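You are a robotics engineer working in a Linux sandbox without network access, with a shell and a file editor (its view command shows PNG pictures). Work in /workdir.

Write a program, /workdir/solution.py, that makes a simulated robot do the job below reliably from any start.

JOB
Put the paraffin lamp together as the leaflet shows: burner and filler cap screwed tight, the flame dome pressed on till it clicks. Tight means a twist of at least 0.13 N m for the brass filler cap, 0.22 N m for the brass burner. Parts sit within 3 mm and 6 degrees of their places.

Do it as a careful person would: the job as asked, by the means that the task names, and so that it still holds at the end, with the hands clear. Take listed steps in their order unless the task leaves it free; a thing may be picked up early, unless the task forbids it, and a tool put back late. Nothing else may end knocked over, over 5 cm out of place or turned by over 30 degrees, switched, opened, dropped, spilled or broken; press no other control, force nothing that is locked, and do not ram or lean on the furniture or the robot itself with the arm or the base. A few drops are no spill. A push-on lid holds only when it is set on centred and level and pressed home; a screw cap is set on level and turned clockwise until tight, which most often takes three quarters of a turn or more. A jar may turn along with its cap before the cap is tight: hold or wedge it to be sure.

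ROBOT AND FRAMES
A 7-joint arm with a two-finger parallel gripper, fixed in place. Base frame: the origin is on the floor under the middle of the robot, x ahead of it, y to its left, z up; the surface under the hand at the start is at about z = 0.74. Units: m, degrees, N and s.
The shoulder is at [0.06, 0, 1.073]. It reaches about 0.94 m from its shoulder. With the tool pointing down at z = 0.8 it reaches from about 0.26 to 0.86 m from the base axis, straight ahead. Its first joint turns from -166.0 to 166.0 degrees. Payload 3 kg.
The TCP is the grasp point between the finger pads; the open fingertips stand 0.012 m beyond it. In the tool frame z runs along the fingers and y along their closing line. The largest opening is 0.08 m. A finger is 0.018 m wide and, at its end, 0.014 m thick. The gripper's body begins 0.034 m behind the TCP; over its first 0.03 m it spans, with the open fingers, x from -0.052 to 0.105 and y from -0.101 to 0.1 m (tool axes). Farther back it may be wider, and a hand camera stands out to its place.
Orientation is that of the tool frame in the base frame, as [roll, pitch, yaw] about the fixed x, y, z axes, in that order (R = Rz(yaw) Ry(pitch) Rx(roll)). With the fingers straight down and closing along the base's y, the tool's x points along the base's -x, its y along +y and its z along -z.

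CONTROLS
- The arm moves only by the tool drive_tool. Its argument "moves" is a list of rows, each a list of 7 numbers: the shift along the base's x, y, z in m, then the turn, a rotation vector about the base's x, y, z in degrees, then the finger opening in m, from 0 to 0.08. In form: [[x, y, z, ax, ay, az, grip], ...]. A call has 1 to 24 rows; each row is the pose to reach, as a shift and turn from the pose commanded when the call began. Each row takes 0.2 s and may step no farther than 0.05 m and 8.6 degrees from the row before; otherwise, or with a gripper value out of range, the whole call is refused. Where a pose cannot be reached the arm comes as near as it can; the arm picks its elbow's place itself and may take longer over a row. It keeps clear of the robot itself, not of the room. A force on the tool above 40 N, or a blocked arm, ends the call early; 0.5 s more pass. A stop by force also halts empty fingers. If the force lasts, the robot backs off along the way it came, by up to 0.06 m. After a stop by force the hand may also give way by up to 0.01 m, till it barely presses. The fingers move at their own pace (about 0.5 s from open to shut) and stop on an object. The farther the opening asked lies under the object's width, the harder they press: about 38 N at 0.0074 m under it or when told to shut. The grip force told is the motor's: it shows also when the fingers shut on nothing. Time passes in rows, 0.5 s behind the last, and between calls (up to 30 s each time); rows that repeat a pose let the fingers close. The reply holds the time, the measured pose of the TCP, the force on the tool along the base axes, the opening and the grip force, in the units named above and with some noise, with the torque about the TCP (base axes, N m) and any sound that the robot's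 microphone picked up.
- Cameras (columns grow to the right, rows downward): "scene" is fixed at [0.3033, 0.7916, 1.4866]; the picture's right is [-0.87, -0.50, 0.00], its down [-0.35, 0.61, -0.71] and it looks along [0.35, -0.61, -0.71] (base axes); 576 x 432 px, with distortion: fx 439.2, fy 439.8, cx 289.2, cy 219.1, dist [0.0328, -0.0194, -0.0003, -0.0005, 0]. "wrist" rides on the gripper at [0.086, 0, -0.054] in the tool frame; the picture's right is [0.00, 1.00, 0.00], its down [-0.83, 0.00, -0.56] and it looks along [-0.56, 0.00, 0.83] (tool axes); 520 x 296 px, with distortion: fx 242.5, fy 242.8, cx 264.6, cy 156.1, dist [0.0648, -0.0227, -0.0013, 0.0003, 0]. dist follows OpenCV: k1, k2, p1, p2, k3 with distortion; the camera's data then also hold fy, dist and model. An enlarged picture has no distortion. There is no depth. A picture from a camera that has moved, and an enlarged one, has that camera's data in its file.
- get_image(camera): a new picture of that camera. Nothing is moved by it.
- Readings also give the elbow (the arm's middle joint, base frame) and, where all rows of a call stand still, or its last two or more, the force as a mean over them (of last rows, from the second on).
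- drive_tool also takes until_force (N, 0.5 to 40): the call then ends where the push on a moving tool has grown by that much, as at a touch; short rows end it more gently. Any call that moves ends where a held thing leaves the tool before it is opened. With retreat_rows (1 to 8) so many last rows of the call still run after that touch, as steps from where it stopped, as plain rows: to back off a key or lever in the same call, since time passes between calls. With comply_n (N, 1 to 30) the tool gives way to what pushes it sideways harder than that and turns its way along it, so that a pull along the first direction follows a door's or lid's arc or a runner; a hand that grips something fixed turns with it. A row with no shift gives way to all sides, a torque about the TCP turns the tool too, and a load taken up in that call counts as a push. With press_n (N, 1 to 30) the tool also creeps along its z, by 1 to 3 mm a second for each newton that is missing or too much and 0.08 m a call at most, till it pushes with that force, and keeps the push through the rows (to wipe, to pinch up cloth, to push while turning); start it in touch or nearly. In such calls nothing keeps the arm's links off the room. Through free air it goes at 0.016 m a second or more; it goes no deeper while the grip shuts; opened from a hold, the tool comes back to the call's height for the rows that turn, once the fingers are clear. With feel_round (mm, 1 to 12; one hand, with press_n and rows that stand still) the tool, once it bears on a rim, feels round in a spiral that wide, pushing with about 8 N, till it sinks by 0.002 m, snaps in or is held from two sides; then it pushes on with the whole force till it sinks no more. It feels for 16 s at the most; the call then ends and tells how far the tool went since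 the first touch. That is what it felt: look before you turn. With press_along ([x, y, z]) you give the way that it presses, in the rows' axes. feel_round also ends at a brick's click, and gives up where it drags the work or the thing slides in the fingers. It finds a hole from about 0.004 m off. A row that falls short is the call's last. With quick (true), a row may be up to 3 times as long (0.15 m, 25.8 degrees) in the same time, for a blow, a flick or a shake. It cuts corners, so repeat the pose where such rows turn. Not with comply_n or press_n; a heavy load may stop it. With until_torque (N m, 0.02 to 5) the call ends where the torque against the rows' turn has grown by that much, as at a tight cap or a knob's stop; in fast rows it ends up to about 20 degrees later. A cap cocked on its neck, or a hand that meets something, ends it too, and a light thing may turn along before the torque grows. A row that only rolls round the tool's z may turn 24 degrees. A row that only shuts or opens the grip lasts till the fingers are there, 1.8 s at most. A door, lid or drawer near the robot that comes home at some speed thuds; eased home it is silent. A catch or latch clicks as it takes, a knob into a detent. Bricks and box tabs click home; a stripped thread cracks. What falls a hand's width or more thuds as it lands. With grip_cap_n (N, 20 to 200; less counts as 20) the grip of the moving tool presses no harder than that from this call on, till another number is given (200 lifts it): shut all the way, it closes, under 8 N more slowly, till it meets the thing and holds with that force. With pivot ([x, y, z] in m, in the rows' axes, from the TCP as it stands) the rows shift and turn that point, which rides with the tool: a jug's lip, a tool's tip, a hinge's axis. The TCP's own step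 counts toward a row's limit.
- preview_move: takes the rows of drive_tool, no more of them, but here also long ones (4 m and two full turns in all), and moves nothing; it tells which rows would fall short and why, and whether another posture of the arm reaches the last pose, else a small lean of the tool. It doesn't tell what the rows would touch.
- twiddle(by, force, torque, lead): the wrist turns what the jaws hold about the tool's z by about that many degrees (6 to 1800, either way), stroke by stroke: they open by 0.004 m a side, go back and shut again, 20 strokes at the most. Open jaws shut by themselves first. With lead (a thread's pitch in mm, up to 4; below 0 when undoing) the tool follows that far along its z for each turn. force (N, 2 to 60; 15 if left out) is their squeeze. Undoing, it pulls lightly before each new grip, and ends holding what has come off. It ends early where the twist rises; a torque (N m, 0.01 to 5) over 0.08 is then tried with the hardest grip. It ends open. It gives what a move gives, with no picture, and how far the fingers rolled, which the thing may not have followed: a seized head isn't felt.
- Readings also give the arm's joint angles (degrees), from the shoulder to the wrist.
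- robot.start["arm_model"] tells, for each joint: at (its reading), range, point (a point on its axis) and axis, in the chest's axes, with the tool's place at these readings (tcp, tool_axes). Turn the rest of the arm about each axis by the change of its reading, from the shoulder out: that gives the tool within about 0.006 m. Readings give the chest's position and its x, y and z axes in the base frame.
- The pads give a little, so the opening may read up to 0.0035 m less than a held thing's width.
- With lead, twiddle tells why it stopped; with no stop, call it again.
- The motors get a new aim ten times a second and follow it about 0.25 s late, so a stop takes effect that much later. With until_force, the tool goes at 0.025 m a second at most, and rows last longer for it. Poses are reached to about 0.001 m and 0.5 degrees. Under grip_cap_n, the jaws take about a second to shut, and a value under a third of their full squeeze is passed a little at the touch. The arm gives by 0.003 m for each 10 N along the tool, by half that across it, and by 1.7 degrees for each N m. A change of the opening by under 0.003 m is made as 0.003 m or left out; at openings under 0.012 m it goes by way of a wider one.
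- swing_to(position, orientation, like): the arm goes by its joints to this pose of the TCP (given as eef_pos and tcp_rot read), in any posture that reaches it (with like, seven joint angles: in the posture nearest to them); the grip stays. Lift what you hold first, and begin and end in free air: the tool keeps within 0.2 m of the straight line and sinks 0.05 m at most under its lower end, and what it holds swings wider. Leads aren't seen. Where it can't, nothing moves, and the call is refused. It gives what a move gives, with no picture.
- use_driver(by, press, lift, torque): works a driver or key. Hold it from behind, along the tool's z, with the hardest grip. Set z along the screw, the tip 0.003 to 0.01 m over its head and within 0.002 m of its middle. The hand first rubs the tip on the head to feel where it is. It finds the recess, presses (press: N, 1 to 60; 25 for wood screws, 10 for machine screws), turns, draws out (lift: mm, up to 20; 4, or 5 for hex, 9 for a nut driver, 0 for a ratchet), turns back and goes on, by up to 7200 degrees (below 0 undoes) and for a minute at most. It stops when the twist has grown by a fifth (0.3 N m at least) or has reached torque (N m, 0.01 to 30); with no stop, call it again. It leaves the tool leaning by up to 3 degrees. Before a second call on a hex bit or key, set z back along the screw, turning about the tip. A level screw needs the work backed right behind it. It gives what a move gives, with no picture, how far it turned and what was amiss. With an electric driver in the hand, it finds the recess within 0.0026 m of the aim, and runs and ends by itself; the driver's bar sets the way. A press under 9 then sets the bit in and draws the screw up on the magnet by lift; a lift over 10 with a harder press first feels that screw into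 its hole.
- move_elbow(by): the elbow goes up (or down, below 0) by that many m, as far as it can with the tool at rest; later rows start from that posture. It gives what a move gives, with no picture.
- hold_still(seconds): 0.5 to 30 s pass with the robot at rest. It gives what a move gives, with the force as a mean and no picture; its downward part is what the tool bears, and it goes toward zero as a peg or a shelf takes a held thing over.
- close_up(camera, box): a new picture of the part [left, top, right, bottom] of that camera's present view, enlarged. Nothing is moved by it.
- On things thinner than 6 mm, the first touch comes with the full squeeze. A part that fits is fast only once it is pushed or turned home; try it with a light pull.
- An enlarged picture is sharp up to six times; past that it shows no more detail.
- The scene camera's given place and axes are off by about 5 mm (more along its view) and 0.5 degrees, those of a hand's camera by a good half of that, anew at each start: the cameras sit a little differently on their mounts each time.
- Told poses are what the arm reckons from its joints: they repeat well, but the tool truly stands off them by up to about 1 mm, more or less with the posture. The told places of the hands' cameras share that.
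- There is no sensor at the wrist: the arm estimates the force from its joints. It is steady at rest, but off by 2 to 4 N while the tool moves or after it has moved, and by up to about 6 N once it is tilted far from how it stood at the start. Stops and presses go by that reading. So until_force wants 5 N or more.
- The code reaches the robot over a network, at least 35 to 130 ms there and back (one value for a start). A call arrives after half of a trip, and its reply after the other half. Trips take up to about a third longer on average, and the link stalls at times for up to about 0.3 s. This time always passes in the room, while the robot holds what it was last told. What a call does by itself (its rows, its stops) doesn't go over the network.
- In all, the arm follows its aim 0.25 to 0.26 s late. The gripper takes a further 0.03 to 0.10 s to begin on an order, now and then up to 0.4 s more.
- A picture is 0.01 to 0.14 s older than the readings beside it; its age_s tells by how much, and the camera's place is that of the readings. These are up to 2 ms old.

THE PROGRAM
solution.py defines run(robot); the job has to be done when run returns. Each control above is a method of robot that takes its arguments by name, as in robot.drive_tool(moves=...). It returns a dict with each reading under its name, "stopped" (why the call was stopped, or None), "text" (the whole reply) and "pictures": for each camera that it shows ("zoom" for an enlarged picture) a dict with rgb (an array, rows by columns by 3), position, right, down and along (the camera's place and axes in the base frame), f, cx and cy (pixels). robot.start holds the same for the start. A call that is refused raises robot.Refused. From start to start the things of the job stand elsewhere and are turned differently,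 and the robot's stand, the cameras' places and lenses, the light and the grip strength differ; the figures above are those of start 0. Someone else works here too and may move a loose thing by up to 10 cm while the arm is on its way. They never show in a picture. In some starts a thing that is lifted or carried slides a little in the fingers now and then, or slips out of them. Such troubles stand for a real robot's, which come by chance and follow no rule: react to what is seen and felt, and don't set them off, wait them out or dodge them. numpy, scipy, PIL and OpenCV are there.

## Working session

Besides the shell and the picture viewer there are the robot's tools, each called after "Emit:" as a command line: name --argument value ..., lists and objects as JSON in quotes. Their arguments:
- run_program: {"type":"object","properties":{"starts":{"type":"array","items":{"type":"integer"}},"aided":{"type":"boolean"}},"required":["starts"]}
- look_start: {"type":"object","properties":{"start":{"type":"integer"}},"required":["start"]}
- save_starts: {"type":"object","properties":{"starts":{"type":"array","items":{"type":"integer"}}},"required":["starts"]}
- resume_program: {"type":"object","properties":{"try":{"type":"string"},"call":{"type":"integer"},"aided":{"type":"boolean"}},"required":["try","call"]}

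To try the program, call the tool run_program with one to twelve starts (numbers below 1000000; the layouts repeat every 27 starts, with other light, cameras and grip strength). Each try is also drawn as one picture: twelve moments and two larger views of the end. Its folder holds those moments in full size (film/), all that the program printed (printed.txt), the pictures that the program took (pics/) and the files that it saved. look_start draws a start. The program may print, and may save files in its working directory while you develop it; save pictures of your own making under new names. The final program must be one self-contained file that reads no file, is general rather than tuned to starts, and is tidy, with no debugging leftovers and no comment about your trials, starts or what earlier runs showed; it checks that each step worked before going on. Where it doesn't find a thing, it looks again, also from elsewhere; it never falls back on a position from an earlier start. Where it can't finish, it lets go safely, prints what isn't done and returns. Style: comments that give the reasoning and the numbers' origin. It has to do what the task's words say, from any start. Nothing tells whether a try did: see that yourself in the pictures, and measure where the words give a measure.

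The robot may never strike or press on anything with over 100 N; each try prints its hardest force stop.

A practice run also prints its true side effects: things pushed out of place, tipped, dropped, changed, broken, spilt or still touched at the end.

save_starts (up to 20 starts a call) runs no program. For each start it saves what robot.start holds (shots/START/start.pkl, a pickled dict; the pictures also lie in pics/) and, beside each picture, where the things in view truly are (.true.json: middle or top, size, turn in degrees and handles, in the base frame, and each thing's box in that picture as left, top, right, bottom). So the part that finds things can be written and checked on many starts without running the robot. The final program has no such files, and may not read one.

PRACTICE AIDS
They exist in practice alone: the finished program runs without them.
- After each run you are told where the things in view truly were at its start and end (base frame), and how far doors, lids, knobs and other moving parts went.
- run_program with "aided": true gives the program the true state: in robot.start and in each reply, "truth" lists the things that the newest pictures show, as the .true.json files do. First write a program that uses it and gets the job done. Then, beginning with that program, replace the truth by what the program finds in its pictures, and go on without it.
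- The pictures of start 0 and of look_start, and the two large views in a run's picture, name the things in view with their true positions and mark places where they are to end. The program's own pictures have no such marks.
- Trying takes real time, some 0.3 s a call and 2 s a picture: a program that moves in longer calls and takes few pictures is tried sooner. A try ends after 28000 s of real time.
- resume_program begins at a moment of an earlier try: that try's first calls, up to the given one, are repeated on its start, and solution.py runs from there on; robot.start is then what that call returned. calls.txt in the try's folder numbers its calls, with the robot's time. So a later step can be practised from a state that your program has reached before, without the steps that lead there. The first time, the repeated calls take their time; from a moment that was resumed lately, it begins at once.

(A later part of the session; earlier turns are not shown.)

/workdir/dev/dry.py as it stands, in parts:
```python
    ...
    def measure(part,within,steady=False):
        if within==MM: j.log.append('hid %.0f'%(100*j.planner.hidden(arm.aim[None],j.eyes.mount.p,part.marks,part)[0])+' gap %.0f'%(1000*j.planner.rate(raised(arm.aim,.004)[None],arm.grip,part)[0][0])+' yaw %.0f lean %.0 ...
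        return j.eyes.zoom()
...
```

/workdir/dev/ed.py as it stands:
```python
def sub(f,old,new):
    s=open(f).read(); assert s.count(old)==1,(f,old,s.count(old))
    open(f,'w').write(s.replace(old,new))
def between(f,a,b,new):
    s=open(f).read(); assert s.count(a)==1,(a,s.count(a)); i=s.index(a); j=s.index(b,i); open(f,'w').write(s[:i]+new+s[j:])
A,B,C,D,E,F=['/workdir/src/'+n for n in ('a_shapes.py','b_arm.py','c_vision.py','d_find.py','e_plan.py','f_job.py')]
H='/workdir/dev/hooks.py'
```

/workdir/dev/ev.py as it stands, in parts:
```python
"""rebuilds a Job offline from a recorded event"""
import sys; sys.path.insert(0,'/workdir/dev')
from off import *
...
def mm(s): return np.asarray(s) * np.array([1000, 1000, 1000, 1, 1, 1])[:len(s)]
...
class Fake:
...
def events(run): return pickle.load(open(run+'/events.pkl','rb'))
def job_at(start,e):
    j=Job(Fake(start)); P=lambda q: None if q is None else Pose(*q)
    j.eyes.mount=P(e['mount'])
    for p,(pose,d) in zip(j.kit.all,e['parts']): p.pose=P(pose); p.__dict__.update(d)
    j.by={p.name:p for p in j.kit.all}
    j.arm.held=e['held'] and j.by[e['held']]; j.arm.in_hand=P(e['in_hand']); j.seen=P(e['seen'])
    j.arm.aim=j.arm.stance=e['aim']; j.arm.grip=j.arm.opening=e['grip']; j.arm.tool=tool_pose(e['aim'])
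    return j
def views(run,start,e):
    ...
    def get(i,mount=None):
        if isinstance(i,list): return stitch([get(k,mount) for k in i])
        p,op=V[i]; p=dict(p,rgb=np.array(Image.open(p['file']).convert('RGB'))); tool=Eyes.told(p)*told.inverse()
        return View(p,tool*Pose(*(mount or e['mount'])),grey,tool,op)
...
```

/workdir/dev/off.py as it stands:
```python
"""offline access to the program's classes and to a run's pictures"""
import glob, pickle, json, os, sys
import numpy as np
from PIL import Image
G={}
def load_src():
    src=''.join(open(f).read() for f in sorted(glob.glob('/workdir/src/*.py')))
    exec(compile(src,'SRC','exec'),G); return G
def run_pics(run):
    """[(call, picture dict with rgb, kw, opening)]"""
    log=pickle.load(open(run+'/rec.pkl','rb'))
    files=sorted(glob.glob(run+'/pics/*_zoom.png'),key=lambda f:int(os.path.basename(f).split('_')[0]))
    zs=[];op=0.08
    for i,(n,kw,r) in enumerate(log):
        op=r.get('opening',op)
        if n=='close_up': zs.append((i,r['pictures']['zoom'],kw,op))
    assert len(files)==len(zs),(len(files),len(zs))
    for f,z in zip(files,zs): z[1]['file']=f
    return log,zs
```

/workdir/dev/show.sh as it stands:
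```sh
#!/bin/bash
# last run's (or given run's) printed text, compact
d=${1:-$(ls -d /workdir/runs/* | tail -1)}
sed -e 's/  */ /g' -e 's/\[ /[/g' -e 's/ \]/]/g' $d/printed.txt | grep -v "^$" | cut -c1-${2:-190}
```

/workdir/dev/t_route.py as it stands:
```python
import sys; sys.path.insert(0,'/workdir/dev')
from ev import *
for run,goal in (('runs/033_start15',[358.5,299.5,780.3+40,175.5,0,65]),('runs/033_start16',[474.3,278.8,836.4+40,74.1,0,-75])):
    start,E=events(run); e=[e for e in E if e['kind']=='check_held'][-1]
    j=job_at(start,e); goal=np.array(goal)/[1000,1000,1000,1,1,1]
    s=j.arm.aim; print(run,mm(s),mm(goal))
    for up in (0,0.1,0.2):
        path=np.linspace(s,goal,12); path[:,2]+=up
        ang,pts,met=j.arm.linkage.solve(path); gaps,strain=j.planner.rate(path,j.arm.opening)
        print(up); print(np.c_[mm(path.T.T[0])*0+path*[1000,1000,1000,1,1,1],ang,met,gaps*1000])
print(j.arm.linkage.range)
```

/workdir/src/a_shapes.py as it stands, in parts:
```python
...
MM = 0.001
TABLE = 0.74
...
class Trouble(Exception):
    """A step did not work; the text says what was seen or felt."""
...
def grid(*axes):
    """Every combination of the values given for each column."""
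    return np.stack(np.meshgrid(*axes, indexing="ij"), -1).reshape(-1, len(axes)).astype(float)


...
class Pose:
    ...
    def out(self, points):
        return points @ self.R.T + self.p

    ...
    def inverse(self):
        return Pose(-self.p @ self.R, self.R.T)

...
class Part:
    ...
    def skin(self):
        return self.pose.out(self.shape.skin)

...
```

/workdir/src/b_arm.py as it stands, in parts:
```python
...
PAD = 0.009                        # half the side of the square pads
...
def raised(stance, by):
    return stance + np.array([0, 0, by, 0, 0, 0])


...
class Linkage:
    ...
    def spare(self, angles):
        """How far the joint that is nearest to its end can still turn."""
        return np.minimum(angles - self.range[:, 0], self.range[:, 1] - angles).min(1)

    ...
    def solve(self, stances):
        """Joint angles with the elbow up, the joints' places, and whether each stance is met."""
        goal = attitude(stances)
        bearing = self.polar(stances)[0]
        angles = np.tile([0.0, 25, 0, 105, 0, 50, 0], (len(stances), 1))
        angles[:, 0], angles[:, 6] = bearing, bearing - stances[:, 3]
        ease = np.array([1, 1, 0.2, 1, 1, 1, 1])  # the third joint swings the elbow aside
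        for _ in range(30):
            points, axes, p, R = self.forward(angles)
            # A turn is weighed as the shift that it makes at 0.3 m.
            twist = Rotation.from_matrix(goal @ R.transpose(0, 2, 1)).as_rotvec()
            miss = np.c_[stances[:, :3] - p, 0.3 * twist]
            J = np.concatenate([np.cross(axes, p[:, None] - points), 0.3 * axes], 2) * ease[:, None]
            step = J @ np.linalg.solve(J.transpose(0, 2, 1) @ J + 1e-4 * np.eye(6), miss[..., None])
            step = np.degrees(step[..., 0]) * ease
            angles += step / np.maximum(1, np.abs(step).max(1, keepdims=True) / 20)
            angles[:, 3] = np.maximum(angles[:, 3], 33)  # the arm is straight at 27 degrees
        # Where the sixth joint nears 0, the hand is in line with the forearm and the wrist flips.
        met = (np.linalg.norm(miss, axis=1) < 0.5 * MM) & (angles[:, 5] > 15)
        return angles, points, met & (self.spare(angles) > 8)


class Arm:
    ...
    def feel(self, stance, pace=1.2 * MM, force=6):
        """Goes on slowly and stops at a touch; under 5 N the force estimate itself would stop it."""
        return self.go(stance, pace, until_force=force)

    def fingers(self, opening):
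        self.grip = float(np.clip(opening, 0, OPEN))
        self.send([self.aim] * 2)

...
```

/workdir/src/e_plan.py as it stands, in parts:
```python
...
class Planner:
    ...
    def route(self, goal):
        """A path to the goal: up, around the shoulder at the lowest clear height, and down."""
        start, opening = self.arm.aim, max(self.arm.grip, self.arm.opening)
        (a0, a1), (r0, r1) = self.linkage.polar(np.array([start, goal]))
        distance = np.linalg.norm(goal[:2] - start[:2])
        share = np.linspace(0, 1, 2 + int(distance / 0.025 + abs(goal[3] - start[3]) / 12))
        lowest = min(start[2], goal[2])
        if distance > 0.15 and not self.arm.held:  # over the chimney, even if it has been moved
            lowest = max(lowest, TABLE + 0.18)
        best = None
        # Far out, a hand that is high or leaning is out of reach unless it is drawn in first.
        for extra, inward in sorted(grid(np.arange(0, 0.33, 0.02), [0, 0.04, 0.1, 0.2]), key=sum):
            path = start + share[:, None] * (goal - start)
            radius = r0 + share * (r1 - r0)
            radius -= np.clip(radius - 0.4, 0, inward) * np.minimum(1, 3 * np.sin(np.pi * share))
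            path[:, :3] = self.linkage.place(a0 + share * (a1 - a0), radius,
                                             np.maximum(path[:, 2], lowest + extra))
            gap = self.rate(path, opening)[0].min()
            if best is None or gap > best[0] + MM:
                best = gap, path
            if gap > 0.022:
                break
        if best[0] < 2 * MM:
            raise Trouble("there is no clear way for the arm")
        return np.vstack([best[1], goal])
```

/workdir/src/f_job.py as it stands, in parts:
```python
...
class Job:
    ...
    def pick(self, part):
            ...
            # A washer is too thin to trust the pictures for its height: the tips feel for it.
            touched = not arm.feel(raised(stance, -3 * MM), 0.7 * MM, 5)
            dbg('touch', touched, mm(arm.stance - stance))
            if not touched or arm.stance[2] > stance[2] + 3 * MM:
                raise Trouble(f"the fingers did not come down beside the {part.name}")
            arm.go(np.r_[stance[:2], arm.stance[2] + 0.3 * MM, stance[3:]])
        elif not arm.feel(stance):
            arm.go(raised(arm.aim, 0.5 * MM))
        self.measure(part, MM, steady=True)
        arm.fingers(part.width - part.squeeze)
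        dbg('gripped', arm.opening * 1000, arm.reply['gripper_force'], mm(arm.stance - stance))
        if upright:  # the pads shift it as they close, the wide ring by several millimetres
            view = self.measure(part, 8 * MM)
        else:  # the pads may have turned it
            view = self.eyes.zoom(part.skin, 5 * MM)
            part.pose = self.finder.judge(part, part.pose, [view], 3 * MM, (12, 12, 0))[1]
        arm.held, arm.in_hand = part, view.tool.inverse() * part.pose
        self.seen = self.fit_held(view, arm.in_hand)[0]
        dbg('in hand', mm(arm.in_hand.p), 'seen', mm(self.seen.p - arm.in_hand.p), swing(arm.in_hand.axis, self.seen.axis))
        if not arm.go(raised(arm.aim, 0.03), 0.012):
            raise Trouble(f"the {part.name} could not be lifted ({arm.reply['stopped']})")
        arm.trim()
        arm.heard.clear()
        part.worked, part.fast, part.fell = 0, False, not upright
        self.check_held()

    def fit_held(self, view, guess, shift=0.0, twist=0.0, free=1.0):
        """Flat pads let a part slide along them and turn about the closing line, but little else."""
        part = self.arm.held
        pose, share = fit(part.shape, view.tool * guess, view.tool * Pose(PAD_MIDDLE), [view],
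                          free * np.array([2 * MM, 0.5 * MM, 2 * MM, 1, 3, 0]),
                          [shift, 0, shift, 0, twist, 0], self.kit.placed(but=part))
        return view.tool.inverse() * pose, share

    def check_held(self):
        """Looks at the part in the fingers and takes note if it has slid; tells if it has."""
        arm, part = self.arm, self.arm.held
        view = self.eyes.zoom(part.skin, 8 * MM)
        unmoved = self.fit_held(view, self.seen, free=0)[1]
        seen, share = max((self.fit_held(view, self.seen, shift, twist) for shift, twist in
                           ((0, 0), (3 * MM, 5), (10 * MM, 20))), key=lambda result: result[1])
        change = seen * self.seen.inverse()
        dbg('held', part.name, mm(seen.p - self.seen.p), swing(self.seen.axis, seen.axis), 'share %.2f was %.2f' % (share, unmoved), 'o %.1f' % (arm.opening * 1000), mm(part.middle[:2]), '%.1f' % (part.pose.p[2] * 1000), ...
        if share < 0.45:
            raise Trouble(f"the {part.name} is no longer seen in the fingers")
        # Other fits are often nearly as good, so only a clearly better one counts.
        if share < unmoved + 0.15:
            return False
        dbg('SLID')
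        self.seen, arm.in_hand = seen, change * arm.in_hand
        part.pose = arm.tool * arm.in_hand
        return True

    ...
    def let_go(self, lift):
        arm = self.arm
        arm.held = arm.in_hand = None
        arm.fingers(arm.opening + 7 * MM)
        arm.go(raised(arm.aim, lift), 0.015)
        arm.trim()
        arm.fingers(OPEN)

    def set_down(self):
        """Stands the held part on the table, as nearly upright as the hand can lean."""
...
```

```bash
cd /workdir; for d in runs/02* runs/03*; do [ -f $d/printed.txt ] || continue; dev/show.sh $d 170 | grep -B1 -A3 -E "SLID|slipped out|no longer seen" | grep -v " find " | head -24 | sed "s/^/$(basename $d) /"; done | grep -v "^033\|^031" | head -150
```

```text
020_start0 #98/9 held red washer [0.3 -0. -0.1] [0.2 0.1 -0.] share 0.97 was 0.82 o 26.2 [622.6 122.4] 838.1 T[621,122] y-88 t0 z838
020_start0 #98/9 SLID
020_start0 #101/10 held red washer [0. -0. -0.] [0.1 0. -0.] share 0.98 was 0.98 o 26.2 [622.4 122.3] 838.3 T[621,122] y-88 t0 z838
020_start0 #101/10 over [-0.2 -0.3 0.2 -0.2 0.1 0.1] T[621,122] y-88 t0 z838 
020_start0 #102/10 down [-0.3 0.5 -0.3 -0.3 0. 0.1] [1.1, 0.7, 1.9] T[622,123] y-83 t17 z823
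020_start0 --
020_start0 #125/15 held red washer [4.2 -0. -1.2] [0. 6.2 0.1] share 0.20 was 0.12 o 26.0 [622.5 121.8] 859.2 T[622,122] y-84 t17 z825
020_start0 Looking again: the red washer is no longer seen in the fingers.
020_start0 #127/16 held red washer [2.2 -0.1 0.2] [0.1 4.7 0.1] share 0.20 was 0.13 o 26.0 [622.5 121.8] 859.2 T[622,122] y-84 t17 z825
020_start0 #167/16 filler [622. 123.4 820.] [208.4 30.4]
020_start0 --
020_start0 #280/31 held red washer [5.5 -0.2 12.7] [0. 1.9 0.] share 0.50 was 0.32 o 25.6 [623.1 123.1] 846.8 T[622,122] y-80 t18 z824
020_start0 #280/31 SLID
020_start0 #281/31 set down red washer [400.7 256.2 765.7 76.2 0.6 14.5]
020_start0 #318/31 filler [622. 123.7 820.] [206.3 31.2]
020_start0 --
020_start0 #339/46 held red washer [0.3 0. 0.7] [-1.6 1.5 -0.5] share 0.83 was 0.33 o 26.0 [622.2 123.] 858.8 T[622,122] y-82 t16 z853
020_start0 #339/46 SLID
020_start0 #339/46 set down red washer [398.3 248.1 755.4 106.2 -0.7 16.2]
020_start0 #350/58 study red washer 0.93 [398.8 247.6 739.6] moved [0.5 -1. 0.1] tilt 0.3 T[398,248] y-89 t0 z740
020_start0 #350/58 grasp red washer [398.8 247.6 752. 6.1 0. 0.]
020_start0 --
020_start0 #510/103 held wick tube [-0.2 0.1 -1.3] [-0.1 -1.9 -0.] share 0.85 was 0.69 o 11.8 [575.5 150.1] 859.4 T[575,150] y-135 t0 z860
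020_start0 #510/103 SLID
021_start0 #730/109 held shade ring [-0. -0.1 0.7] [0.5 0.1 0.] share 0.83 was 0.53 o 0.9 [829.2 -42.7] 769.3 T[829,-42] y-180 t1 z768
021_start0 #730/109 SLID
021_start0 #733/110 held shade ring [0. -0.1 0.2] [0.2 -0. 0.] share 0.84 was 0.76 o 0.9 [578.7 149.8] 894.2 T[578,149] y-100 t0 z894
021_start0 #734/111 measure burner [577.8 150.8 824.] moved [-0.1 1.2 -0.] share 0.88 T[577,151] y169 t0 z824
021_start0 #737/112 held shade ring [0. -0.1 0.2] [0.2 -0. 0.] share 0.83 was 0.74 o 0.9 [578. 150.4] 872.7 T[577,150] y-100 t0 z872
022_start0 #405/8 left 1.49 [0. -0.] share 0.35 T[580,150] y164 t0 z824 T[580,150] y-41 t0 z740
022_start0 Stopped: the burner is no longer seen on its neck. Not done: burner, shade ring, chimney holder, flame dome, glass chimney, shade.
022_start0 real 113 s, cpu 0 s {'drive_tool': (29, 36), 'close_up': (14, 5), 'twiddle': (4, 43), 'drive_tool/press_n': (3, 29)}
023_start2 #407/100 held shade ring [-0.1 -0.1 1.1] [0.8 0.1 -0.] share 0.85 was 0.49 o 1.2 [680.7 -162.1] 770.4 T[680,-161] y-68 t1 z768
023_start2 #407/100 SLID
023_start2 #410/101 held shade ring [0. -0.1 0.1] [0.2 -0. -0.] share 0.87 was 0.83 o 1.2 [686. 65.] 893.9 T[685,65] y-38 t0 z892
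023_start2 #411/102 measure burner [686.3 66.4 823.9] moved [0.8 1.9 -0.] share 0.90 T[686,67] y47 t0 z824
023_start2 #414/103 held shade ring [0.1 -0.1 0.1] [0.2 0. -0.] share 0.86 was 0.83 o 1.2 [686.5 66.7] 872.9 T[686,67] y-38 t1 z872
023_start3 #397/101 held shade ring [0.1 0. 0.5] [0.3 0. -0.] share 0.85 was 0.57 o 2.3 [570.7 171.7] 894.3 T[570,172] y-15 t0 z893
023_start3 #397/101 SLID
023_start3 #398/102 measure burner [571.1 171.5 824.] moved [0.1 0.1 -0.] share 0.95 T[571,172] y-35 t0 z824
023_start3 #401/103 held shade ring [0. -0. 0.1] [0.1 -0. -0.] share 0.82 was 0.84 o 2.3 [571.1 171.3] 872.9 T[570,172] y-15 t0 z872
023_start3 #401/103 over [-0. -0.2 0.2 0. -0.2 -0.1] T[570,172] y-15 t0 z872 T[571,172] y-35 t0 z824
023_start4 #185/35 left 0.14 [0. -0.] share 0.38 T[849,92] y103 t0 z825 T[797,84] y9 t0 z740
023_start4 Looking again: the filler cap is no longer seen on its neck.
023_start4 #222/35 filler [850.8 92. 819.3] [66.8 9.9]
024_start1 #183/40 held filler cap [-0.3 -0. 0.4] [-0. 0.3 -0.] share 0.98 was 0.77 o 24.2 [516. -101.2] 767.6 T[515,-101] y-41 t0 z769
024_start1 #183/40 SLID
024_start1 #186/41 held filler cap [0.3 0. -0.3] [0. -0.8 0.] share 0.98 was 0.82 o 24.2 [640.9 182.1] 857.9 T[640,181] y59 t0 z860
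024_start1 #186/41 SLID
024_start1 #187/42 measure filler neck [639.5 183.2 818.6] moved [-1.2 1.1 0.] share 0.96 
024_start1 #190/43 held filler cap [-0.1 -0. -0.] [-0. -0.2 -0.] share 0.94 was 0.93 o 24.2 [640. 182.7] 836.9 T[640,182] y59 t0 z839
024_start1 #190/43 over [0.4 -0.4 0.3 0.3 -0. -0.2] T[640,182] y59 t0 z839 
024_start1 --
024_start1 #882/90 held wick tube [1.6 0.5 -1.3] [-0.5 4.1 0.] share 0.63 was 0.36 o 7.7 [555.4 87.5] 767.8 T[555,87] y81 t0 z743
024_start1 #882/90 SLID
024_start1 #885/91 held wick tube [-4.7 -0. -2.3] [-0. -2.9 0.] share 0.70 was 0.66 o 7.7 [681.5 215.1] 857.6 T[682,215] y160 t4 z831
024_start1 #886/92 measure burner neck [683.9 216.3 818.6] moved [2. 0.9 0.] share 0.73 
024_start1 #889/93 held wick tube [-3.8 0.2 -1.9] [-0.3 -1.1 0.] share 0.62 was 0.42 o 7.7 [683.8 216.4] 837.0 T[684,215] y160 t1 z811
024_start1 #889/93 SLID
024_start1 #892/94 held wick tube [3.1 0.1 -5.8] [-0.3 -4.7 0.1] share 0.61 was 0.44 o 7.7 [684. 216.6] 836.4 T[683,214] y160 t3 z808
024_start1 #892/94 SLID
024_start1 #895/95 held wick tube [-6.2 0.4 0.3] [-0.5 -5.6 0.1] share 0.57 was 0.55 o 7.7 [683.5 216.2] 836.5 T[684,216] y160 t2 z802
024_start1 Looking again: the wick tube met something on its way down.
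024_start1 #898/96 held wick tube [-6.6 0.6 0.4] [-0.8 -5.9 0.1] share 0.60 was 0.55 o 7.7 [683.7 216.1] 827.9 T[684,216] y160 t2 z794
024_start12 #1075/95 held filler cap [1.3 -0. 2.] [0.1 15.4 -0.] share 0.88 was 0.47 o 24.3 [580.8 203.1] 850.6 T[582,203] y2 t16 z847
024_start12 #1075/95 SLID
024_start12  #1076 MOVED paraffin lamp tank [0.559, 0.235, 0.802] t16 -> [0.578, 0.226, 0.812] t30, tcp [0.5801, 0.1977, 0.8861] t=1422.3
024_start12  #1076 MOVED small red washer [0.583, 0.201, 0.85] t16 -> [0.58, 0.197, 0.868] t30, tcp [0.5801, 0.1977, 0.8861] t=1422.3
024_start12 #1078/96 held filler cap [-0.9 0. 3.8] [-0. 25.2 0.1] share 0.81 was 0.40 o 24.0 [581.7 201.5] 870.2 T[582,202] y-37 t30 z862
024_start12 #1078/96 SLID
024_start12 #1079/97 measure filler neck [575. 202.6 818.5] moved [-4.1 -3.2 0.] share 0.47 
024_start12  #1080 MOVED paraffin lamp tank [0.578, 0.226, 0.812] t30 -> [0.581, 0.241, 0.803] t18, tcp [0.5776, 0.1991, 0.8716] t=1424.4
024_start12  #1080 MOVED small red washer [0.58, 0.197, 0.868] t30 -> [0.579, 0.201, 0.852] t18, tcp [0.5776, 0.1991, 0.8716] t=1424.4
024_start12 --
024_start12 #1082/98 held filler cap [4.3 -0.2 -1.1] [0.4 -0.9 -0.3] share 0.84 was 0.37 o 24.0 [581.3 208.9] 852.9 T[580,205] y-37 t18 z849
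024_start12 #1082/98 SLID
024_start12 #1083/98 set down filler cap [359.5 315.1 762. 87. 0. -25.]
024_start12  #1084 drive_tool t=1427.8 p=[0.5382, 0.2309, 0.8816] F=[0.0, 0.1, 1.4] o=0.0181 g=0.0 | stopped in row 3: the held thing left the tool; the commanded pose is now the mea
024_start12  #1084 MOVED paraffin lamp tank [0.581, 0.241, 0.803] t18 -> [0.578, 0.232, 0.787] t0, tcp [0.5382, 0.2309, 0.8816] t=1427.8
024_start7 #578/71 held filler cap [3.2 -0. 4.9] [0.5 14.3 -0.] share 0.56 was 0.37 o 24.4 [717. 62.2] 852.2 T[717,60] y11 t15 z844
024_start7 #578/71 SLID
024_start7  #579 drive_tool t=657.2 p=[0.7213, 0.0617, 0.8894] F=[2.8, 0.4, 1.0] o=0.0196 g=0.0 | stopped in row 3: the held thing left the tool; the commanded pose is now the measu
024_start7  #579 MOVED paraffin lamp tank [0.72, 0.102, 0.801] t15 -> [0.713, 0.089, 0.789] t2, tcp [0.7213, 0.0617, 0.8894] t=657.2
024_start7  #579 MOVED small red washer [0.715, 0.058, 0.847] t15 -> [0.708, 0.037, 0.826] t2, tcp [0.7213, 0.0617, 0.8894] t=657.2
024_start7 --
024_start7 #636/89 held filler cap [-0.4 -0.4 8.6] [0.6 -6.2 -0.] share 0.53 was 0.36 o 24.4 [711.9 35.2] 855.5 T[711,34] y19 t14 z844
024_start7 #636/89 SLID
024_start7  #637 drive_tool t=728.0 p=[0.7105, 0.0361, 0.8881] F=[0.9, 0.9, 2.0] o=0.0188 g=0.1 | stopped in row 3: the held thing left the tool; the commanded pose is now the measu
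024_start7  #637 MOVED paraffin lamp tank [0.716, 0.074, 0.8] t14 -> [0.719, 0.062, 0.787] t0, tcp [0.7105, 0.0361, 0.8881] t=728.0
024_start7  #637 MOVED small red washer [0.711, 0.031, 0.846] t14 -> [0.711, 0.009, 0.822] t0, tcp [0.7105, 0.0361, 0.8881] t=728.0
024_start7 --
024_start7 #742/121 held filler cap [-4.7 0.2 8.7] [-0.1 -0.5 0.] share 0.70 was 0.52 o 25.0 [711.6 10.9] 852.2 T[712,11] y16 t15 z846
024_start7 #742/121 SLID
024_start7  #743 drive_tool t=849.1 p=[0.7134, 0.0101, 0.8888] F=[1.3, 0.9, 3.0] o=0.0192 g=0.1 | stopped in row 3: the held thing left the tool; the commanded pose is now the measu
024_start7  #743 MOVED paraffin lamp tank [0.72, 0.05, 0.801] t15 -> [0.718, 0.037, 0.787] t0, tcp [0.7134, 0.0101, 0.8888] t=849.1
024_start7  #743 MOVED small red washer [0.712, 0.008, 0.848] t15 -> [0.705, -0.015, 0.822] t0, tcp [0.7134, 0.0101, 0.8888] t=849.1
025_start1 #95/9 held red washer [0.3 0.1 0.1] [-0.2 0.3 -0.] share 0.88 was 0.50 o 26.4 [639.7 183.6] 858.7 T[639,183] y-149 t0 z859
025_start1 #95/9 SLID
025_start1 #96/10 measure filler neck [639.6 183.4 819.4] moved [0.1 0.1 0.] share 0.87 
025_start1 #99/11 held red washer [0.1 -0. -0.1] [0. -0.2 0.] share 0.96 was 0.97 o 26.4 [639.2 183.6] 837.4 T[639,183] y-149 t0 z838
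025_start1 #99/11 over [-0.3 0.2 -0. 0.1 0. 0.1] T[639,183] y-149 t0 z838 
025_start1 --
025_start1 #188/41 held filler cap [0.3 0.1 9.7] [-0.1 -0.6 -0.] share 0.89 was 0.38 o 23.2 [641.1 181.7] 858.2 T[640,181] y58 t0 z849
025_start1 #188/41 SLID
025_start1 #189/42 measure filler neck [639.6 183.2 819.4] moved [-0.7 1.1 -0.] share 0.92 
025_start1 #192/43 held filler cap [-0. 0. 0.] [-0.1 0.1 -0.] share 0.92 was 0.91 o 23.2 [639.4 183.4] 837.1 T[639,183] y58 t1 z838
025_start1 #192/43 over [-0.2 0.2 -0.3 -0. -0.1 0.] T[639,183] y58 t1 z838 
025_start1 --
025_start1 #405/110 held burner [0.1 -0.2 3.6] [0.4 0.1 -0.] share 0.97 was 0.42 o 26.7 [681. 215.] 893.3 T[681,214] y84 t0 z890
025_start1 #405/110 SLID
025_start1 #406/111 measure burner neck [681. 216.1 819.3] moved [-0.1 0.9 0.] share 0.91 
025_start1 #409/112 held burner [-0.1 -0. 0.] [0.1 -0.1 -0.] share 0.97 was 0.97 o 26.7 [680.8 216.2] 872.2 T[681,216] y84 t1 z873
025_start1 #412/113 held burner [-0.1 -0.1 -0.] [0.2 -0.2 -0.] share 0.94 was 0.95 o 26.7 [680.9 216.8] 839.1 T[681,216] y84 t1 z840
025_start1 --
025_start1 #493/131 held shade ring [0.5 0. 0.5] [-0.3 0. 0.] share 0.82 was 0.39 o 2.2 [760.5 -21.9] 769.1 T[759,-22] y-174 t1 z768
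025_start1 #493/131 SLID
025_start1 #495/132 held shade ring [0. 0. 0.3] [-0.3 0. 0.] share 0.86 was 0.76 o 2.2 [681.3 216.3] 893.2 T[681,216] y-84 t0 z893
025_start1 #496/133 measure burner [681. 216.7 823.3] moved [-0.1 0. 0.] share 0.76 T[680,216] y74 t0 z824
025_start1 #499/134 held shade ring [0. 0.1 0.3] [-0.3 0. 0.] share 0.84 was 0.71 o 2.2 [680.7 216.7] 872.0 T[681,216] y-84 t0 z872
025_start1 --
027_start12 #405/113 held shade ring [0.2 -0.1 0.8] [0.6 0.1 -0.] share 0.87 was 0.52 o 1.1 [767.3 12.4] 767.6 T[767,13] y-75 t1 z767
027_start12 #405/113 SLID
027_start12 #408/114 held shade ring [0. -0. 0.3] [0.2 -0. -0.] share 0.86 was 0.81 o 1.1 [548. 247.7] 891.5 T[548,248] y-70 t0 z892
027_start12 #409/115 measure burner [549.2 247.6 822.5] moved [0.4 0. -0.] share 0.92 T[549,249] y-154 t0 z824
027_start12 #412/116 held shade ring [0.1 -0.1 0.2] [0.3 -0. -0.] share 0.87 was 0.78 o 1.1 [549.3 247.4] 870.9 T[549,248] y-70 t0 z871
027_start5 #389/97 held shade ring [-0.2 -0. 0.6] [-0.4 -0. 0.] share 0.86 was 0.69 o 1.3 [473.5 -648.9] 769.1 T[474,-648] y-156 t1 z768
027_start5 #389/97 SLID
027_start5 #392/98 held shade ring [-0.1 0.1 0.3] [-0.2 -0.1 0.] share 0.81 was 0.78 o 1.3 [388.3 -301.1] 893.8 T[389,-301] y159 t0 z893
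027_start5 #393/99 measure burner [388.3 -301.7 823.8] moved [0.3 -0.1 -0.] share 0.91 T[388,-302] y-98 t0 z824
027_start5 #396/100 held shade ring [-0.1 0.1 0.3] [-0.3 0. 0.] share 0.82 was 0.76 o 1.3 [388. -302.1] 872.7 T[388,-302] y159 t1 z872
027_start6 #300/76 held burner [-0.1 0.1 0.4] [-0.1 0. 0.] share 0.96 was 0.49 o 27.5 [705.3 58.] 892.6 T[705,57] y-40 t0 z893
027_start6 #300/76 SLID
027_start6 #301/77 measure burner neck [705.6 58.8 819.3] moved [-0.1 0.3 0.] share 0.96 
027_start6 #304/78 held burner [-0. 0. 0.] [-0. -0. -0.] share 0.97 was 0.97 o 27.5 [705.2 59.4] 871.8 T[705,58] y-40 t0 z873
027_start6 #307/79 held burner [0.1 -0.1 -0.] [0.1 0. -0.] share 0.96 was 0.95 o 27.5 [705.9 59.1] 839.2 T[705,58] y-39 t0 z840
027_start6 --
027_start6 #385/97 held shade ring [-0.3 0.1 1.1] [-0.8 0.1 -0.] share 0.83 was 0.45 o 1.0 [825.5 -178.1] 769.6 T[825,-179] y-90 t1 z767
027_start6 #385/97 SLID
027_start6 #388/98 held shade ring [0. 0.3 5.5] [-1.8 0.2 -0.] share 0.82 was 0.34 o 1.0 [706.3 58.4] 893.6 T[705,58] y-91 t2 z884
027_start6 #388/98 SLID
027_start6 #389/99 measure burner [706.1 58.4 823.3] moved [0.4 0.1 -0.] share 0.85 T[705,58] y-50 t0 z824
027_start6 #392/100 held shade ring [0. 0.1 0.1] [-0.3 -0.1 0.] share 0.83 was 0.82 o 1.0 [705.9 58.4] 872.2 T[705,57] y-92 t0 z871
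027_start6 #392/100 over [-0. 0.3 -0.2 -0.3 -0.1 0.] T[705,57] y-92 t0 z871 T[705,58] y-50 t0 z824
027_start7 #138/23 held red washer [6.4 0.1 13.3] [0.1 -11.1 0.] share 0.41 was 0.16 o 26.0 [710.2 73.2] 849.9 T[710,70] y-59 t13 z824
027_start7 Looking again: the red washer is no longer seen in the fingers.
027_start7 #139/24 held red washer [6.9 0.4 13.2] [-0.2 -9. 0.] share 0.32 was 0.12 o 26.0 [710.2 73.2] 849.9 T[710,70] y-59 t13 z824
027_start7 #176/24 filler [711.2 71.1 819.8] [153. 21.7]
027_start7 --
027_start7 #468/124 held shade ring [0. -0.1 0.9] [0.6 -0. -0.] share 0.83 was 0.41 o 1.2 [779.8 -79.4] 769.4 T[779,-80] y-70 t1 z767
027_start7 #468/124 SLID
```

```bash
cd /workdir; cat > /tmp/e1.py <<'EOF'
import sys; sys.path.insert(0,'/workdir/dev')
from ed import *
sub(B,"""        met = (np.linalg.norm(miss, axis=1) < 0.5 * MM) & (angles[:, 5] > 15)
        return angles, points, met & (self.spare(angles) > 8)""",
"""        unflipped = (angles[:, 5] > 15) & (np.abs(angles[:, 4]) < 95)
        met = np.linalg.norm(miss, axis=1) < 0.5 * MM
        return angles, points, met & unflipped & (self.spare(angles) > 8)""")
between(E,"        share = np.linspace(0, 1, 2 + int(distance","            radius = r0 + share","""        turning = abs(goal[3] - start[3]) + np.abs([start[4:], goal[4:]]).sum()
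        share = np.linspace(0, 1, 2 + int(distance / 0.025 + turning / 12))
        thirds = np.clip(3 * share[:, None] - [0, 1, 2], 0, 1)
        lowest = min(start[2], goal[2])
        if distance > 0.15 and not self.arm.held:  # over the chimney, even if it has been moved
            lowest = max(lowest, TABLE + 0.18)
        best = None
        # Far out, a hand that is high or leaning is out of reach unless it is drawn in first.
        # Close in, it may have to be set upright for the turn, lest the wrist flip.
        ways = grid(np.arange(0, 0.33, 0.02), [0, 0.04, 0.1, 0.2], [0, 0.3])
        for extra, inward, upright in sorted(ways, key=sum):
            path = start + share[:, None] * (goal - start)
            if upright:
                path[:, 3] = start[3] + thirds[:, 1] * (goal[3] - start[3])
                path[:, 4:] = (1 - thirds[:, :1]) * start[4:] + thirds[:, 2:] * goal[4:]
""")
sub(F,"""        seen, share = max((self.fit_held(view, self.seen, shift, twist) for shift, twist in
                           ((0, 0), (3 * MM, 5), (10 * MM, 20))), key=lambda result: result[1])
""","""        fits = [self.fit_held(view, self.seen, shift * MM, twist)
                for shift, twist in ((0, 0), (3, 5), (10, 20), (28, 8))]
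        seen, share = max(fits, key=lambda result: result[1])
""")
EOF
python /tmp/e1.py; cat > dev/t_held.py <<'EOF'
import sys; sys.path.insert(0,'/workdir/dev')
from ev import *
import time
TN = {'tank': 'paraffin lamp tank', 'red washer': 'small red washer', 'filler cap': 'brass filler cap', 'burner': 'brass burner', 'flame dome': 'steel flame dome', 'shade': 'lamp shade'}
for run in sys.argv[1:]:
    start,E=events(run); last=None
    for e in E:
        if e['kind']!='check_held': continue
        j=job_at(start,e); v=views(run,start,e)(e['last']); part=j.arm.held
        un=j.fit_held(v,j.seen,free=0)[1]
        t0=time.time(); out=[]
        for sh,tw in ((0,0),(3,5),(10,20),(28,8)):
            seen,share=j.fit_held(v,j.seen,sh*MM,tw); out.append('%.2f %s'%(share,mm(seen.p-j.seen.p)[::2]))
        t=e['truth'].get(TN.get(part.name,part.name))
        line='%s #%d %s was %.2f | %s | z %.0f true %.0f  %.1fs'%(run[5:],e['last'],part.name,un,' | '.join(out),part.skin[:,2].min()*1000,t['foot_top_z'][0]*1000 if t else 0,time.time()-t0)
        sh=[float(o[:4]) for o in out]
        if max(sh)>un+0.12: print(line)
EOF
python dev/t_held.py runs/033_start16 runs/033_start15 runs/033_start18 2>&1 | sed 's/  */ /g' | head -50
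```

```text
033_start16 #245 filler cap was 0.79 | 0.96 [-0.5 0.6] | 0.96 [-0.5 0.6] | 0.96 [-0.5 0.6] | 0.96 [-0.5 0.6] | z 770 true 771 0.2s
033_start16 #420 wick tube was 0.36 | 0.54 [-1. -0.4] | 0.70 [ 1.4 -3. ] | 0.67 [-9.5 -6.4] | 0.89 [-0.2 25. ] | z 769 true 746 0.3s
033_start16 #423 wick tube was 0.30 | 0.44 [ 0.5 -0.1] | 0.52 [ 5.3 -1.7] | 0.52 [-22.1 1.5] | 0.61 [-31.9 14.7] | z 857 true 825 0.2s
033_start16 #427 wick tube was 0.39 | 0.51 [1.1 0.1] | 0.45 [ 4.1 -2.7] | 0.51 [1.4 1.3] | 0.59 [-37.9 13.8] | z 849 true 817 0.2s
033_start15 #478 wick tube was 0.63 | 0.74 [ 0.5 -0.4] | 0.78 [ 0.8 -0.9] | 0.75 [ 0.5 -0.3] | 0.78 [ 0.8 -0.9] | z 836 true 838 0.4s
033_start15 #619 burner was 0.68 | 0.84 [ 0.1 -0.5] | 0.84 [ 0.2 -0.6] | 0.84 [ 0.1 -0.4] | 0.81 [ 0.5 -1.1] | z 768 true 756 0.3s
033_start18 #559 burner was 0.63 | 0.94 [-0.3 0.3] | 0.93 [-0.3 0.4] | 0.93 [-0.3 0.3] | 0.93 [-0.3 0.3] | z 770 true 761 0.3s
033_start18 #743 shade ring was 0.59 | 0.80 [-0. 0.6] | 0.80 [-0. 0.6] | 0.80 [-0. 0.6] | 0.80 [-0. 0.6] | z 894 true 893 0.4s
033_start18 #1000 glass chimney was 0.68 | 0.81 [ 0.2 -0.3] | 0.82 [ 0.2 -0.5] | 0.80 [ 0.2 -0.4] | 0.80 [ 0.2 -0.4] | z 769 true 770 0.3s
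```

```bash
cd /workdir; dev/show.sh runs/033_start18 200 | sed -n '/== glass chimney/,/== shade/p' | grep -v " find " | head -70
```

```text
== glass chimney call 980 t=1109.8
#987/317 study glass chimney 0.76 [765.5 325. 739.5] moved [0.3 0.5 -0.5] tilt 0.2 T[764,327] y-30 t0 z740
#987/317 grasp glass chimney [765.5 325. 864.5 -5.3 -0. 0.]
#990/318 measure glass chimney [765.5 325.7 739.4] moved [-0. 0.8 0.] share 0.83 T[764,327] y-30 t0 z740
#995/319 measure glass chimney [765.5 325.6 739.2] moved [-0.2 -0.1 0.] share 0.68 T[764,327] y-30 t0 z740
#996/319 gripped 37.5 17.0 [0.2 0.1 0. -0. -0.1 -0.1]
#998/320 measure glass chimney [765.2 326.1 739.2] moved [-0.3 0.5 0.] share 0.59 T[764,327] y-30 t0 z740
#998/320 in hand [0.4 0.4 125.5] seen [0.2 -0.6 -1.] [0.4 -0.3 0.]
#1000/321 held glass chimney [0.2 0. -0.5] [-0. 0.2 0.] share 0.82 was 0.68 o 37.5 [765.2 326.1] 769.1 T[763,327] y-30 t0 z770
#1004/321 DROPPED glass chimney [568.1 420.9 865.5 -10.4 0. 35.] T[611,411] y-113 t95 z724
Looking again: dropped on purpose.
#1039/321 filler [779.3 225.2 819.9] [78. 54.6]
#1040/321 suspects [(array([600., 420.]), np.float64(20.6)), (array([660., 420.]), np.float64(18.1)), (array([600., 480.]), np.float64(16.6)), (array([660., 480.]), np.float64(14.1))]
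#1048/335 study glass chimney 0.73 [544.8 424.2 769.8] moved [0.6 1.3 -1.1] tilt 94.3 T[611,411] y-113 t95 z724
#1048/335 grasp glass chimney [667.7 399.4 763.1 168.6 0. -24.]
#1051/336 measure glass chimney [544.8 424.3 769.8] moved [0. 0.1 0.] share 0.85 T[611,411] y-113 t95 z724
#1056/337 measure glass chimney [544.8 424.4 769.7] moved [0.3 -0. -0.] share 0.38 T[611,411] y-113 t95 z724
Looking again: the glass chimney is not where it was.
#1094/337 filler [780. 226.1 819.9] [79.5 57.4]
#1104/351 study glass chimney 0.71 [544.9 424. 769.8] moved [0.9 1.4 -1.] tilt 94.4 T[611,411] y-113 t95 z724
#1104/351 grasp glass chimney [667.8 399.3 763.1 168.7 0. -24.]
#1107/352 measure glass chimney [544.9 424.3 769.9] moved [-0.1 0.4 0.] share 0.88 T[611,411] y-113 t95 z724
#1112/353 measure glass chimney [544.9 424.1 769.9] moved [-0.2 -0.2 -0.] share 0.37 T[611,411] y-113 t95 z724
Looking again: the glass chimney is not where it was.
#1149/353 filler [779.4 225.2 819.9] [78.4 57.5]
#1158/367 study glass chimney 0.71 [544.8 424. 769.9] moved [0.8 1.4 -0.7] tilt 94.3 T[611,411] y-113 t95 z724
#1158/367 grasp glass chimney [667.7 399.2 763.2 168.6 0. -24.]
#1161/368 measure glass chimney [544.9 424.5 769.9] moved [0.1 0.6 0.] share 0.85 T[611,411] y-113 t95 z724
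#1166/369 measure glass chimney [544.8 424.1 769.8] moved [0.1 -0.5 -0.] share 0.38 T[611,411] y-113 t95 z724
Looking again: the glass chimney is not where it was.
#1203/369 filler [779.4 225.3 819.9] [83.5 56.2]
#1211/383 study glass chimney 0.71 [545.1 424.7 768.3] moved [1.3 2.2 -3.] tilt 94.0 T[611,411] y-113 t95 z724
#1211/383 grasp glass chimney [668. 399.5 762.4 168.4 0. -24.]
#1214/384 measure glass chimney [545.1 424.8 768.7] moved [-0.8 0.3 -0.] share 0.69 T[611,411] y-113 t95 z724
#1219/385 measure glass chimney [545. 424.6 768.8] moved [-0.8 -0.1 -0.] share 0.48 T[611,411] y-113 t95 z724
#1220/385 gripped 37.699999999999996 16.5 [0.2 0.6 0.2 -0. 0.1 -0.]
#1222/385 in hand [-120.6 4.9 43.1] seen [-0. 0. 0.] [-0. -0. -0.]
#1225/386 held glass chimney [-0. -0.2 -0.] [0. -0. 0.1] share 0.77 was 0.76 o 37.7 [611.4 408.7] 802.4 T[611,411] y-112 t95 z754
#1225/386 set down glass chimney [565.8 421.5 868.2 169.6 -2.6 71.5]
#1228/386 released tilt 0.4 over -0.4 T[569,422] y-31 t1 z740
#1237/400 study glass chimney 0.74 [572.3 421.9 739.6] moved [3.6 1.7 -0.5] tilt 0.3 T[570,423] y-31 t0 z740
#1237/400 grasp glass chimney [572.3 421.9 864.6 29.5 0. 0.]
#1240/401 measure glass chimney [571.8 422.7 739.6] moved [-0.5 0.8 0.] share 0.80 T[570,423] y-31 t0 z740
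#1244/402 measure glass chimney [571.8 423. 739.9] moved [0.2 0.4 0.] share 0.70 T[570,423] y-31 t0 z740
#1245/402 gripped 38.5 17.0 [0.5 -0.1 -0.2 -0.2 0.2 -0.2]
#1246/403 measure glass chimney [571.7 422.7 739.9] moved [-0.1 -0.2 0.] share 0.86 T[570,423] y-31 t0 z740
#1246/403 in hand [0.8 0. 124.4] seen [0.3 -0.5 -0.2] [0.2 0. -0.]
#1248/404 held glass chimney [-0.1 -0. -0.] [0. -0.1 -0.] share 0.82 was 0.83 o 38.5 [571.2 422.6] 770.0 T[569,422] y-31 t0 z770
#1251/405 held glass chimney [0.2 0.2 -0.1] [-0.1 0. 0.] share 0.79 was 0.77 o 38.5 [740.2 189.8] 899.1 T[739,190] y-5 t0 z899
#1253/406 measure chimney holder [740.6 190.4 848.] moved [0.6 0.6 -0.] share 0.87 T[739,192] y-142 t0 z848
#1256/407 held glass chimney [0.1 0.2 0.] [-0.1 0. 0.] share 0.77 was 0.78 o 38.5 [740.2 190.2] 878.3 T[739,190] y-5 t0 z878
#1256/407 over [-0.2 -0.2 0.2 0.2 0.2 0.1] T[739,190] y-5 t0 z878 T[739,192] y-142 t0 z848
#1257/407 down [0.1 0.1 -0. 0.2 0.2 0.1] [-0.2, -1.2, 2.3] T[739,191] y-5 t0 z852
#1266/411 study glass chimney 0.75 [741.2 188.8 851.8] moved [0.6 -1.6 -0.2] tilt 0.4 T[739,191] y-5 t0 z852
== shade call 1266 t=1379.6
```

```bash
cd /workdir; cat > /tmp/e2.py <<'EOF'
import sys; sys.path.insert(0,'/workdir/dev')
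from ed import *
sub(F,"""        self.measure(part, MM, steady=True)
        arm.fingers(part.width - part.squeeze)
""","""        if upright:
            self.measure(part, MM, steady=True)
        arm.fingers(part.width - part.squeeze)
""")
sub(F,"""        part.worked, part.fast, part.fell = 0, False, not upright
        self.check_held()
""","""        part.worked, part.fast, part.fell = 0, False, not upright
        gripped = arm.in_hand
        self.check_held()
        if arm.in_hand.p[2] > gripped.p[2] + PAD:  # by half a pad: little of it is still held
            arm.feel(raised(arm.aim, max(-0.03, stood - part.pose.p[2] - MM)))
            self.let_go(0.06)
            raise Trouble(f"the {part.name} slid down in the fingers")
""")
sub(F,"""        arm.held, arm.in_hand = part, view.tool.inverse() * part.pose
""","""        arm.held, arm.in_hand, stood = part, view.tool.inverse() * part.pose, part.pose.p[2]
""")
EOF
python /tmp/e2.py; cat dev/dry.py; python dev/t_route.py >/dev/null; cat > dev/t_sd.py <<'EOF'
import sys; sys.path.insert(0,'/workdir/dev')
from ev import *
import time
class Done(Exception): pass
for run in ('runs/033_start15','runs/033_start16'):
    start,E=events(run); e=[e for e in E if e['kind']=='check_held'][-1]
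    j=job_at(start,e)
    def travel(goal):
        t0=time.time(); p=j.planner.route(goal); print(len(p),time.time()-t0); print(p[::3]*[1000,1000,1000,1,1,1]); raise Done
    j.travel=travel
    try: j.set_down()
    except Done: pass
EOF
python dev/t_sd.py
```

```text
"""dry run of the planning on the true layouts, with a perfect arm and no pictures"""
import sys,time; sys.path.insert(0,'/workdir/dev')
from ev import *
from sv import NAMES
import types
G['dbg']=lambda *a: None; G['checkpoint']=lambda *a: None
def truth(n):
    d=glob.glob('/workdir/runs/01[89]_start%d'%n)[0]
    return pickle.load(open(d+'/survey.pkl','rb'))[1]
def make(n,T=None,st=None):
    st=st or pickle.load(open('/workdir/shots/%d/start.pkl'%n,'rb')); T=T or truth(n)
    j=Job(Fake(st)); kit,arm=j.kit,j.arm
    for k,name in NAMES.items():
        if name not in T: print('no truth',name); continue
        t=T[name]; p=getattr(kit,k); c=np.array(t['centre'])
        if k=='board': p.pose=Pose(np.r_[c[:2],.744],turn(UP*t['yaw']))
        elif k=='leaflet': continue
        else: p.pose=Pose(np.r_[c[:2],t['foot_top_z'][0]])
    ty=np.radians(T[NAMES['tank']]['yaw'])
    kit.neck.pose=Pose(kit.tank.pose.p+UP*.08); kit.filler.pose=Pose(kit.neck.pose.p+.053*np.array([np.cos(ty),np.sin(ty),0]))
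    j.log=[]
    def send(stances,**o):
        S=np.array(stances); met=arm.linkage.solve(S)[2]
        if not met.all(): j.log.append('UNMET %s'%mm(S[~met][0]))
        arm.aim=arm.stance=S[-1]; arm.tool=tool_pose(S[-1]); arm.reply={'stopped':None,'force':0,'gripper_force':0,'moment':[0,0,0]}; j.j6=min(j.j6,arm.linkage.solve(S)[0][:,5].min())
        arm.opening=max(arm.grip,arm.held.width if arm.held else 0)
        if arm.held: arm.held.pose=arm.tool*arm.in_hand
        j.rows+=len(S)
        return arm.reply
    j.rows=0; j.j6=99
    arm.send=send; arm.lift_elbow=lambda:None; arm.twist=lambda:0
    feel=arm.feel
    def feel2(stance,pace=1.2*MM,force=6):
        if pace==0.7*MM: feel(raised(stance,2.7*MM),pace,force); return False
        return feel(stance,pace,force)
    arm.feel=feel2
    j.eyes.zoom=lambda *a,**k: types.SimpleNamespace(tool=arm.tool)
    def measure(part,within,steady=False):
        if within==MM: j.log.append('hid %.0f'%(100*j.planner.hidden(arm.aim[None],j.eyes.mount.p,part.marks,part)[0])+' gap %.0f'%(1000*j.planner.rate(raised(arm.aim,.004)[None],arm.grip,part)[0][0])+' yaw %.0f lean %.0f'%(arm.aim[3]-arm.linkage.polar(arm.aim)[0],arm.aim[5]))
        return j.eyes.zoom()
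    j.measure=measure; j.check_held=lambda:False; j.fit_held=lambda v,g,*a,**k:(g,1)
    j.finder.study=lambda p,v:True; j.finder.judge=lambda p,pose,*a:(1,pose)
    j.tighten=lambda t:True; arm.unwind=lambda:None
    arm.press=lambda f,S: send(S)
    click=j.click
    def click2(p): arm.heard.append('snap'); click(p); p.pose=Pose(kit.seat_of(p))
    j.click=click2
    sweep=j.planner.sweep
    def sweep2(*a):
        r=sweep(*a); j.log.append('sweep %.0f'%(r[0]-r[1])); return r
    j.planner.sweep=sweep2
    route=j.planner.route
    def route2(goal):
        p=route(goal); g=j.planner.rate(p[:-1],max(arm.grip,arm.opening))[0].min()
        if g<0.012: j.log.append('route gap %.0f'%(g*1000))
        return p
    j.planner.route=route2
    return j
if __name__=='__main__':
  for n in map(int,sys.argv[1:]):
    t0=time.time(); j=make(n); j.rise(j.bearing); out=[]; j.eyes.calibrate=lambda *a:1; j.calibrate(); out.append(', '.join(j.log))
    for part in j.kit.order:
        j.log=[]
        try:
            for _ in range(5):
                if j.fit_part(part): break
            else: j.log.append('NOT DONE')
        except Trouble as t:
            j.log.append('TROUBLE %s'%t); j.arm.held=None; part.pose,part.on_lamp=Pose(j.kit.seat_of(part)),True; j.arm.aim=raised(j.arm.aim,.1)
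        out.append('%s: %s'%(part.name.split()[-1] if 'washer' not in part.name else part.name.split()[0],', '.join(j.log)))
    print('L%d rows %d cpu %.0f j6 %.0f |'%(n,j.rows,time.time()-t0,j.j6),' | '.join(out),flush=True)
set down burner [358.2 297.3 780.2 145.5   0.   65. ]Traceback (most recent call last):
  File "/workdir/dev/t_sd.py", line 11, in <module>
    try: j.set_down()
         ~~~~~~~~~~^^
  File "SRC", line 1507, in set_down
  File "/workdir/dev/t_sd.py", line 9, in travel
    t0=time.time(); p=j.planner.route(goal); print(len(p),time.time()-t0); print(p[::3]*[1000,1000,1000,1,1,1]); raise Done
                      ~~~~~~~~~~~~~~~^^^^^^
  File "SRC", line 1216, in route
Trouble: there is no clear way for the arm
```

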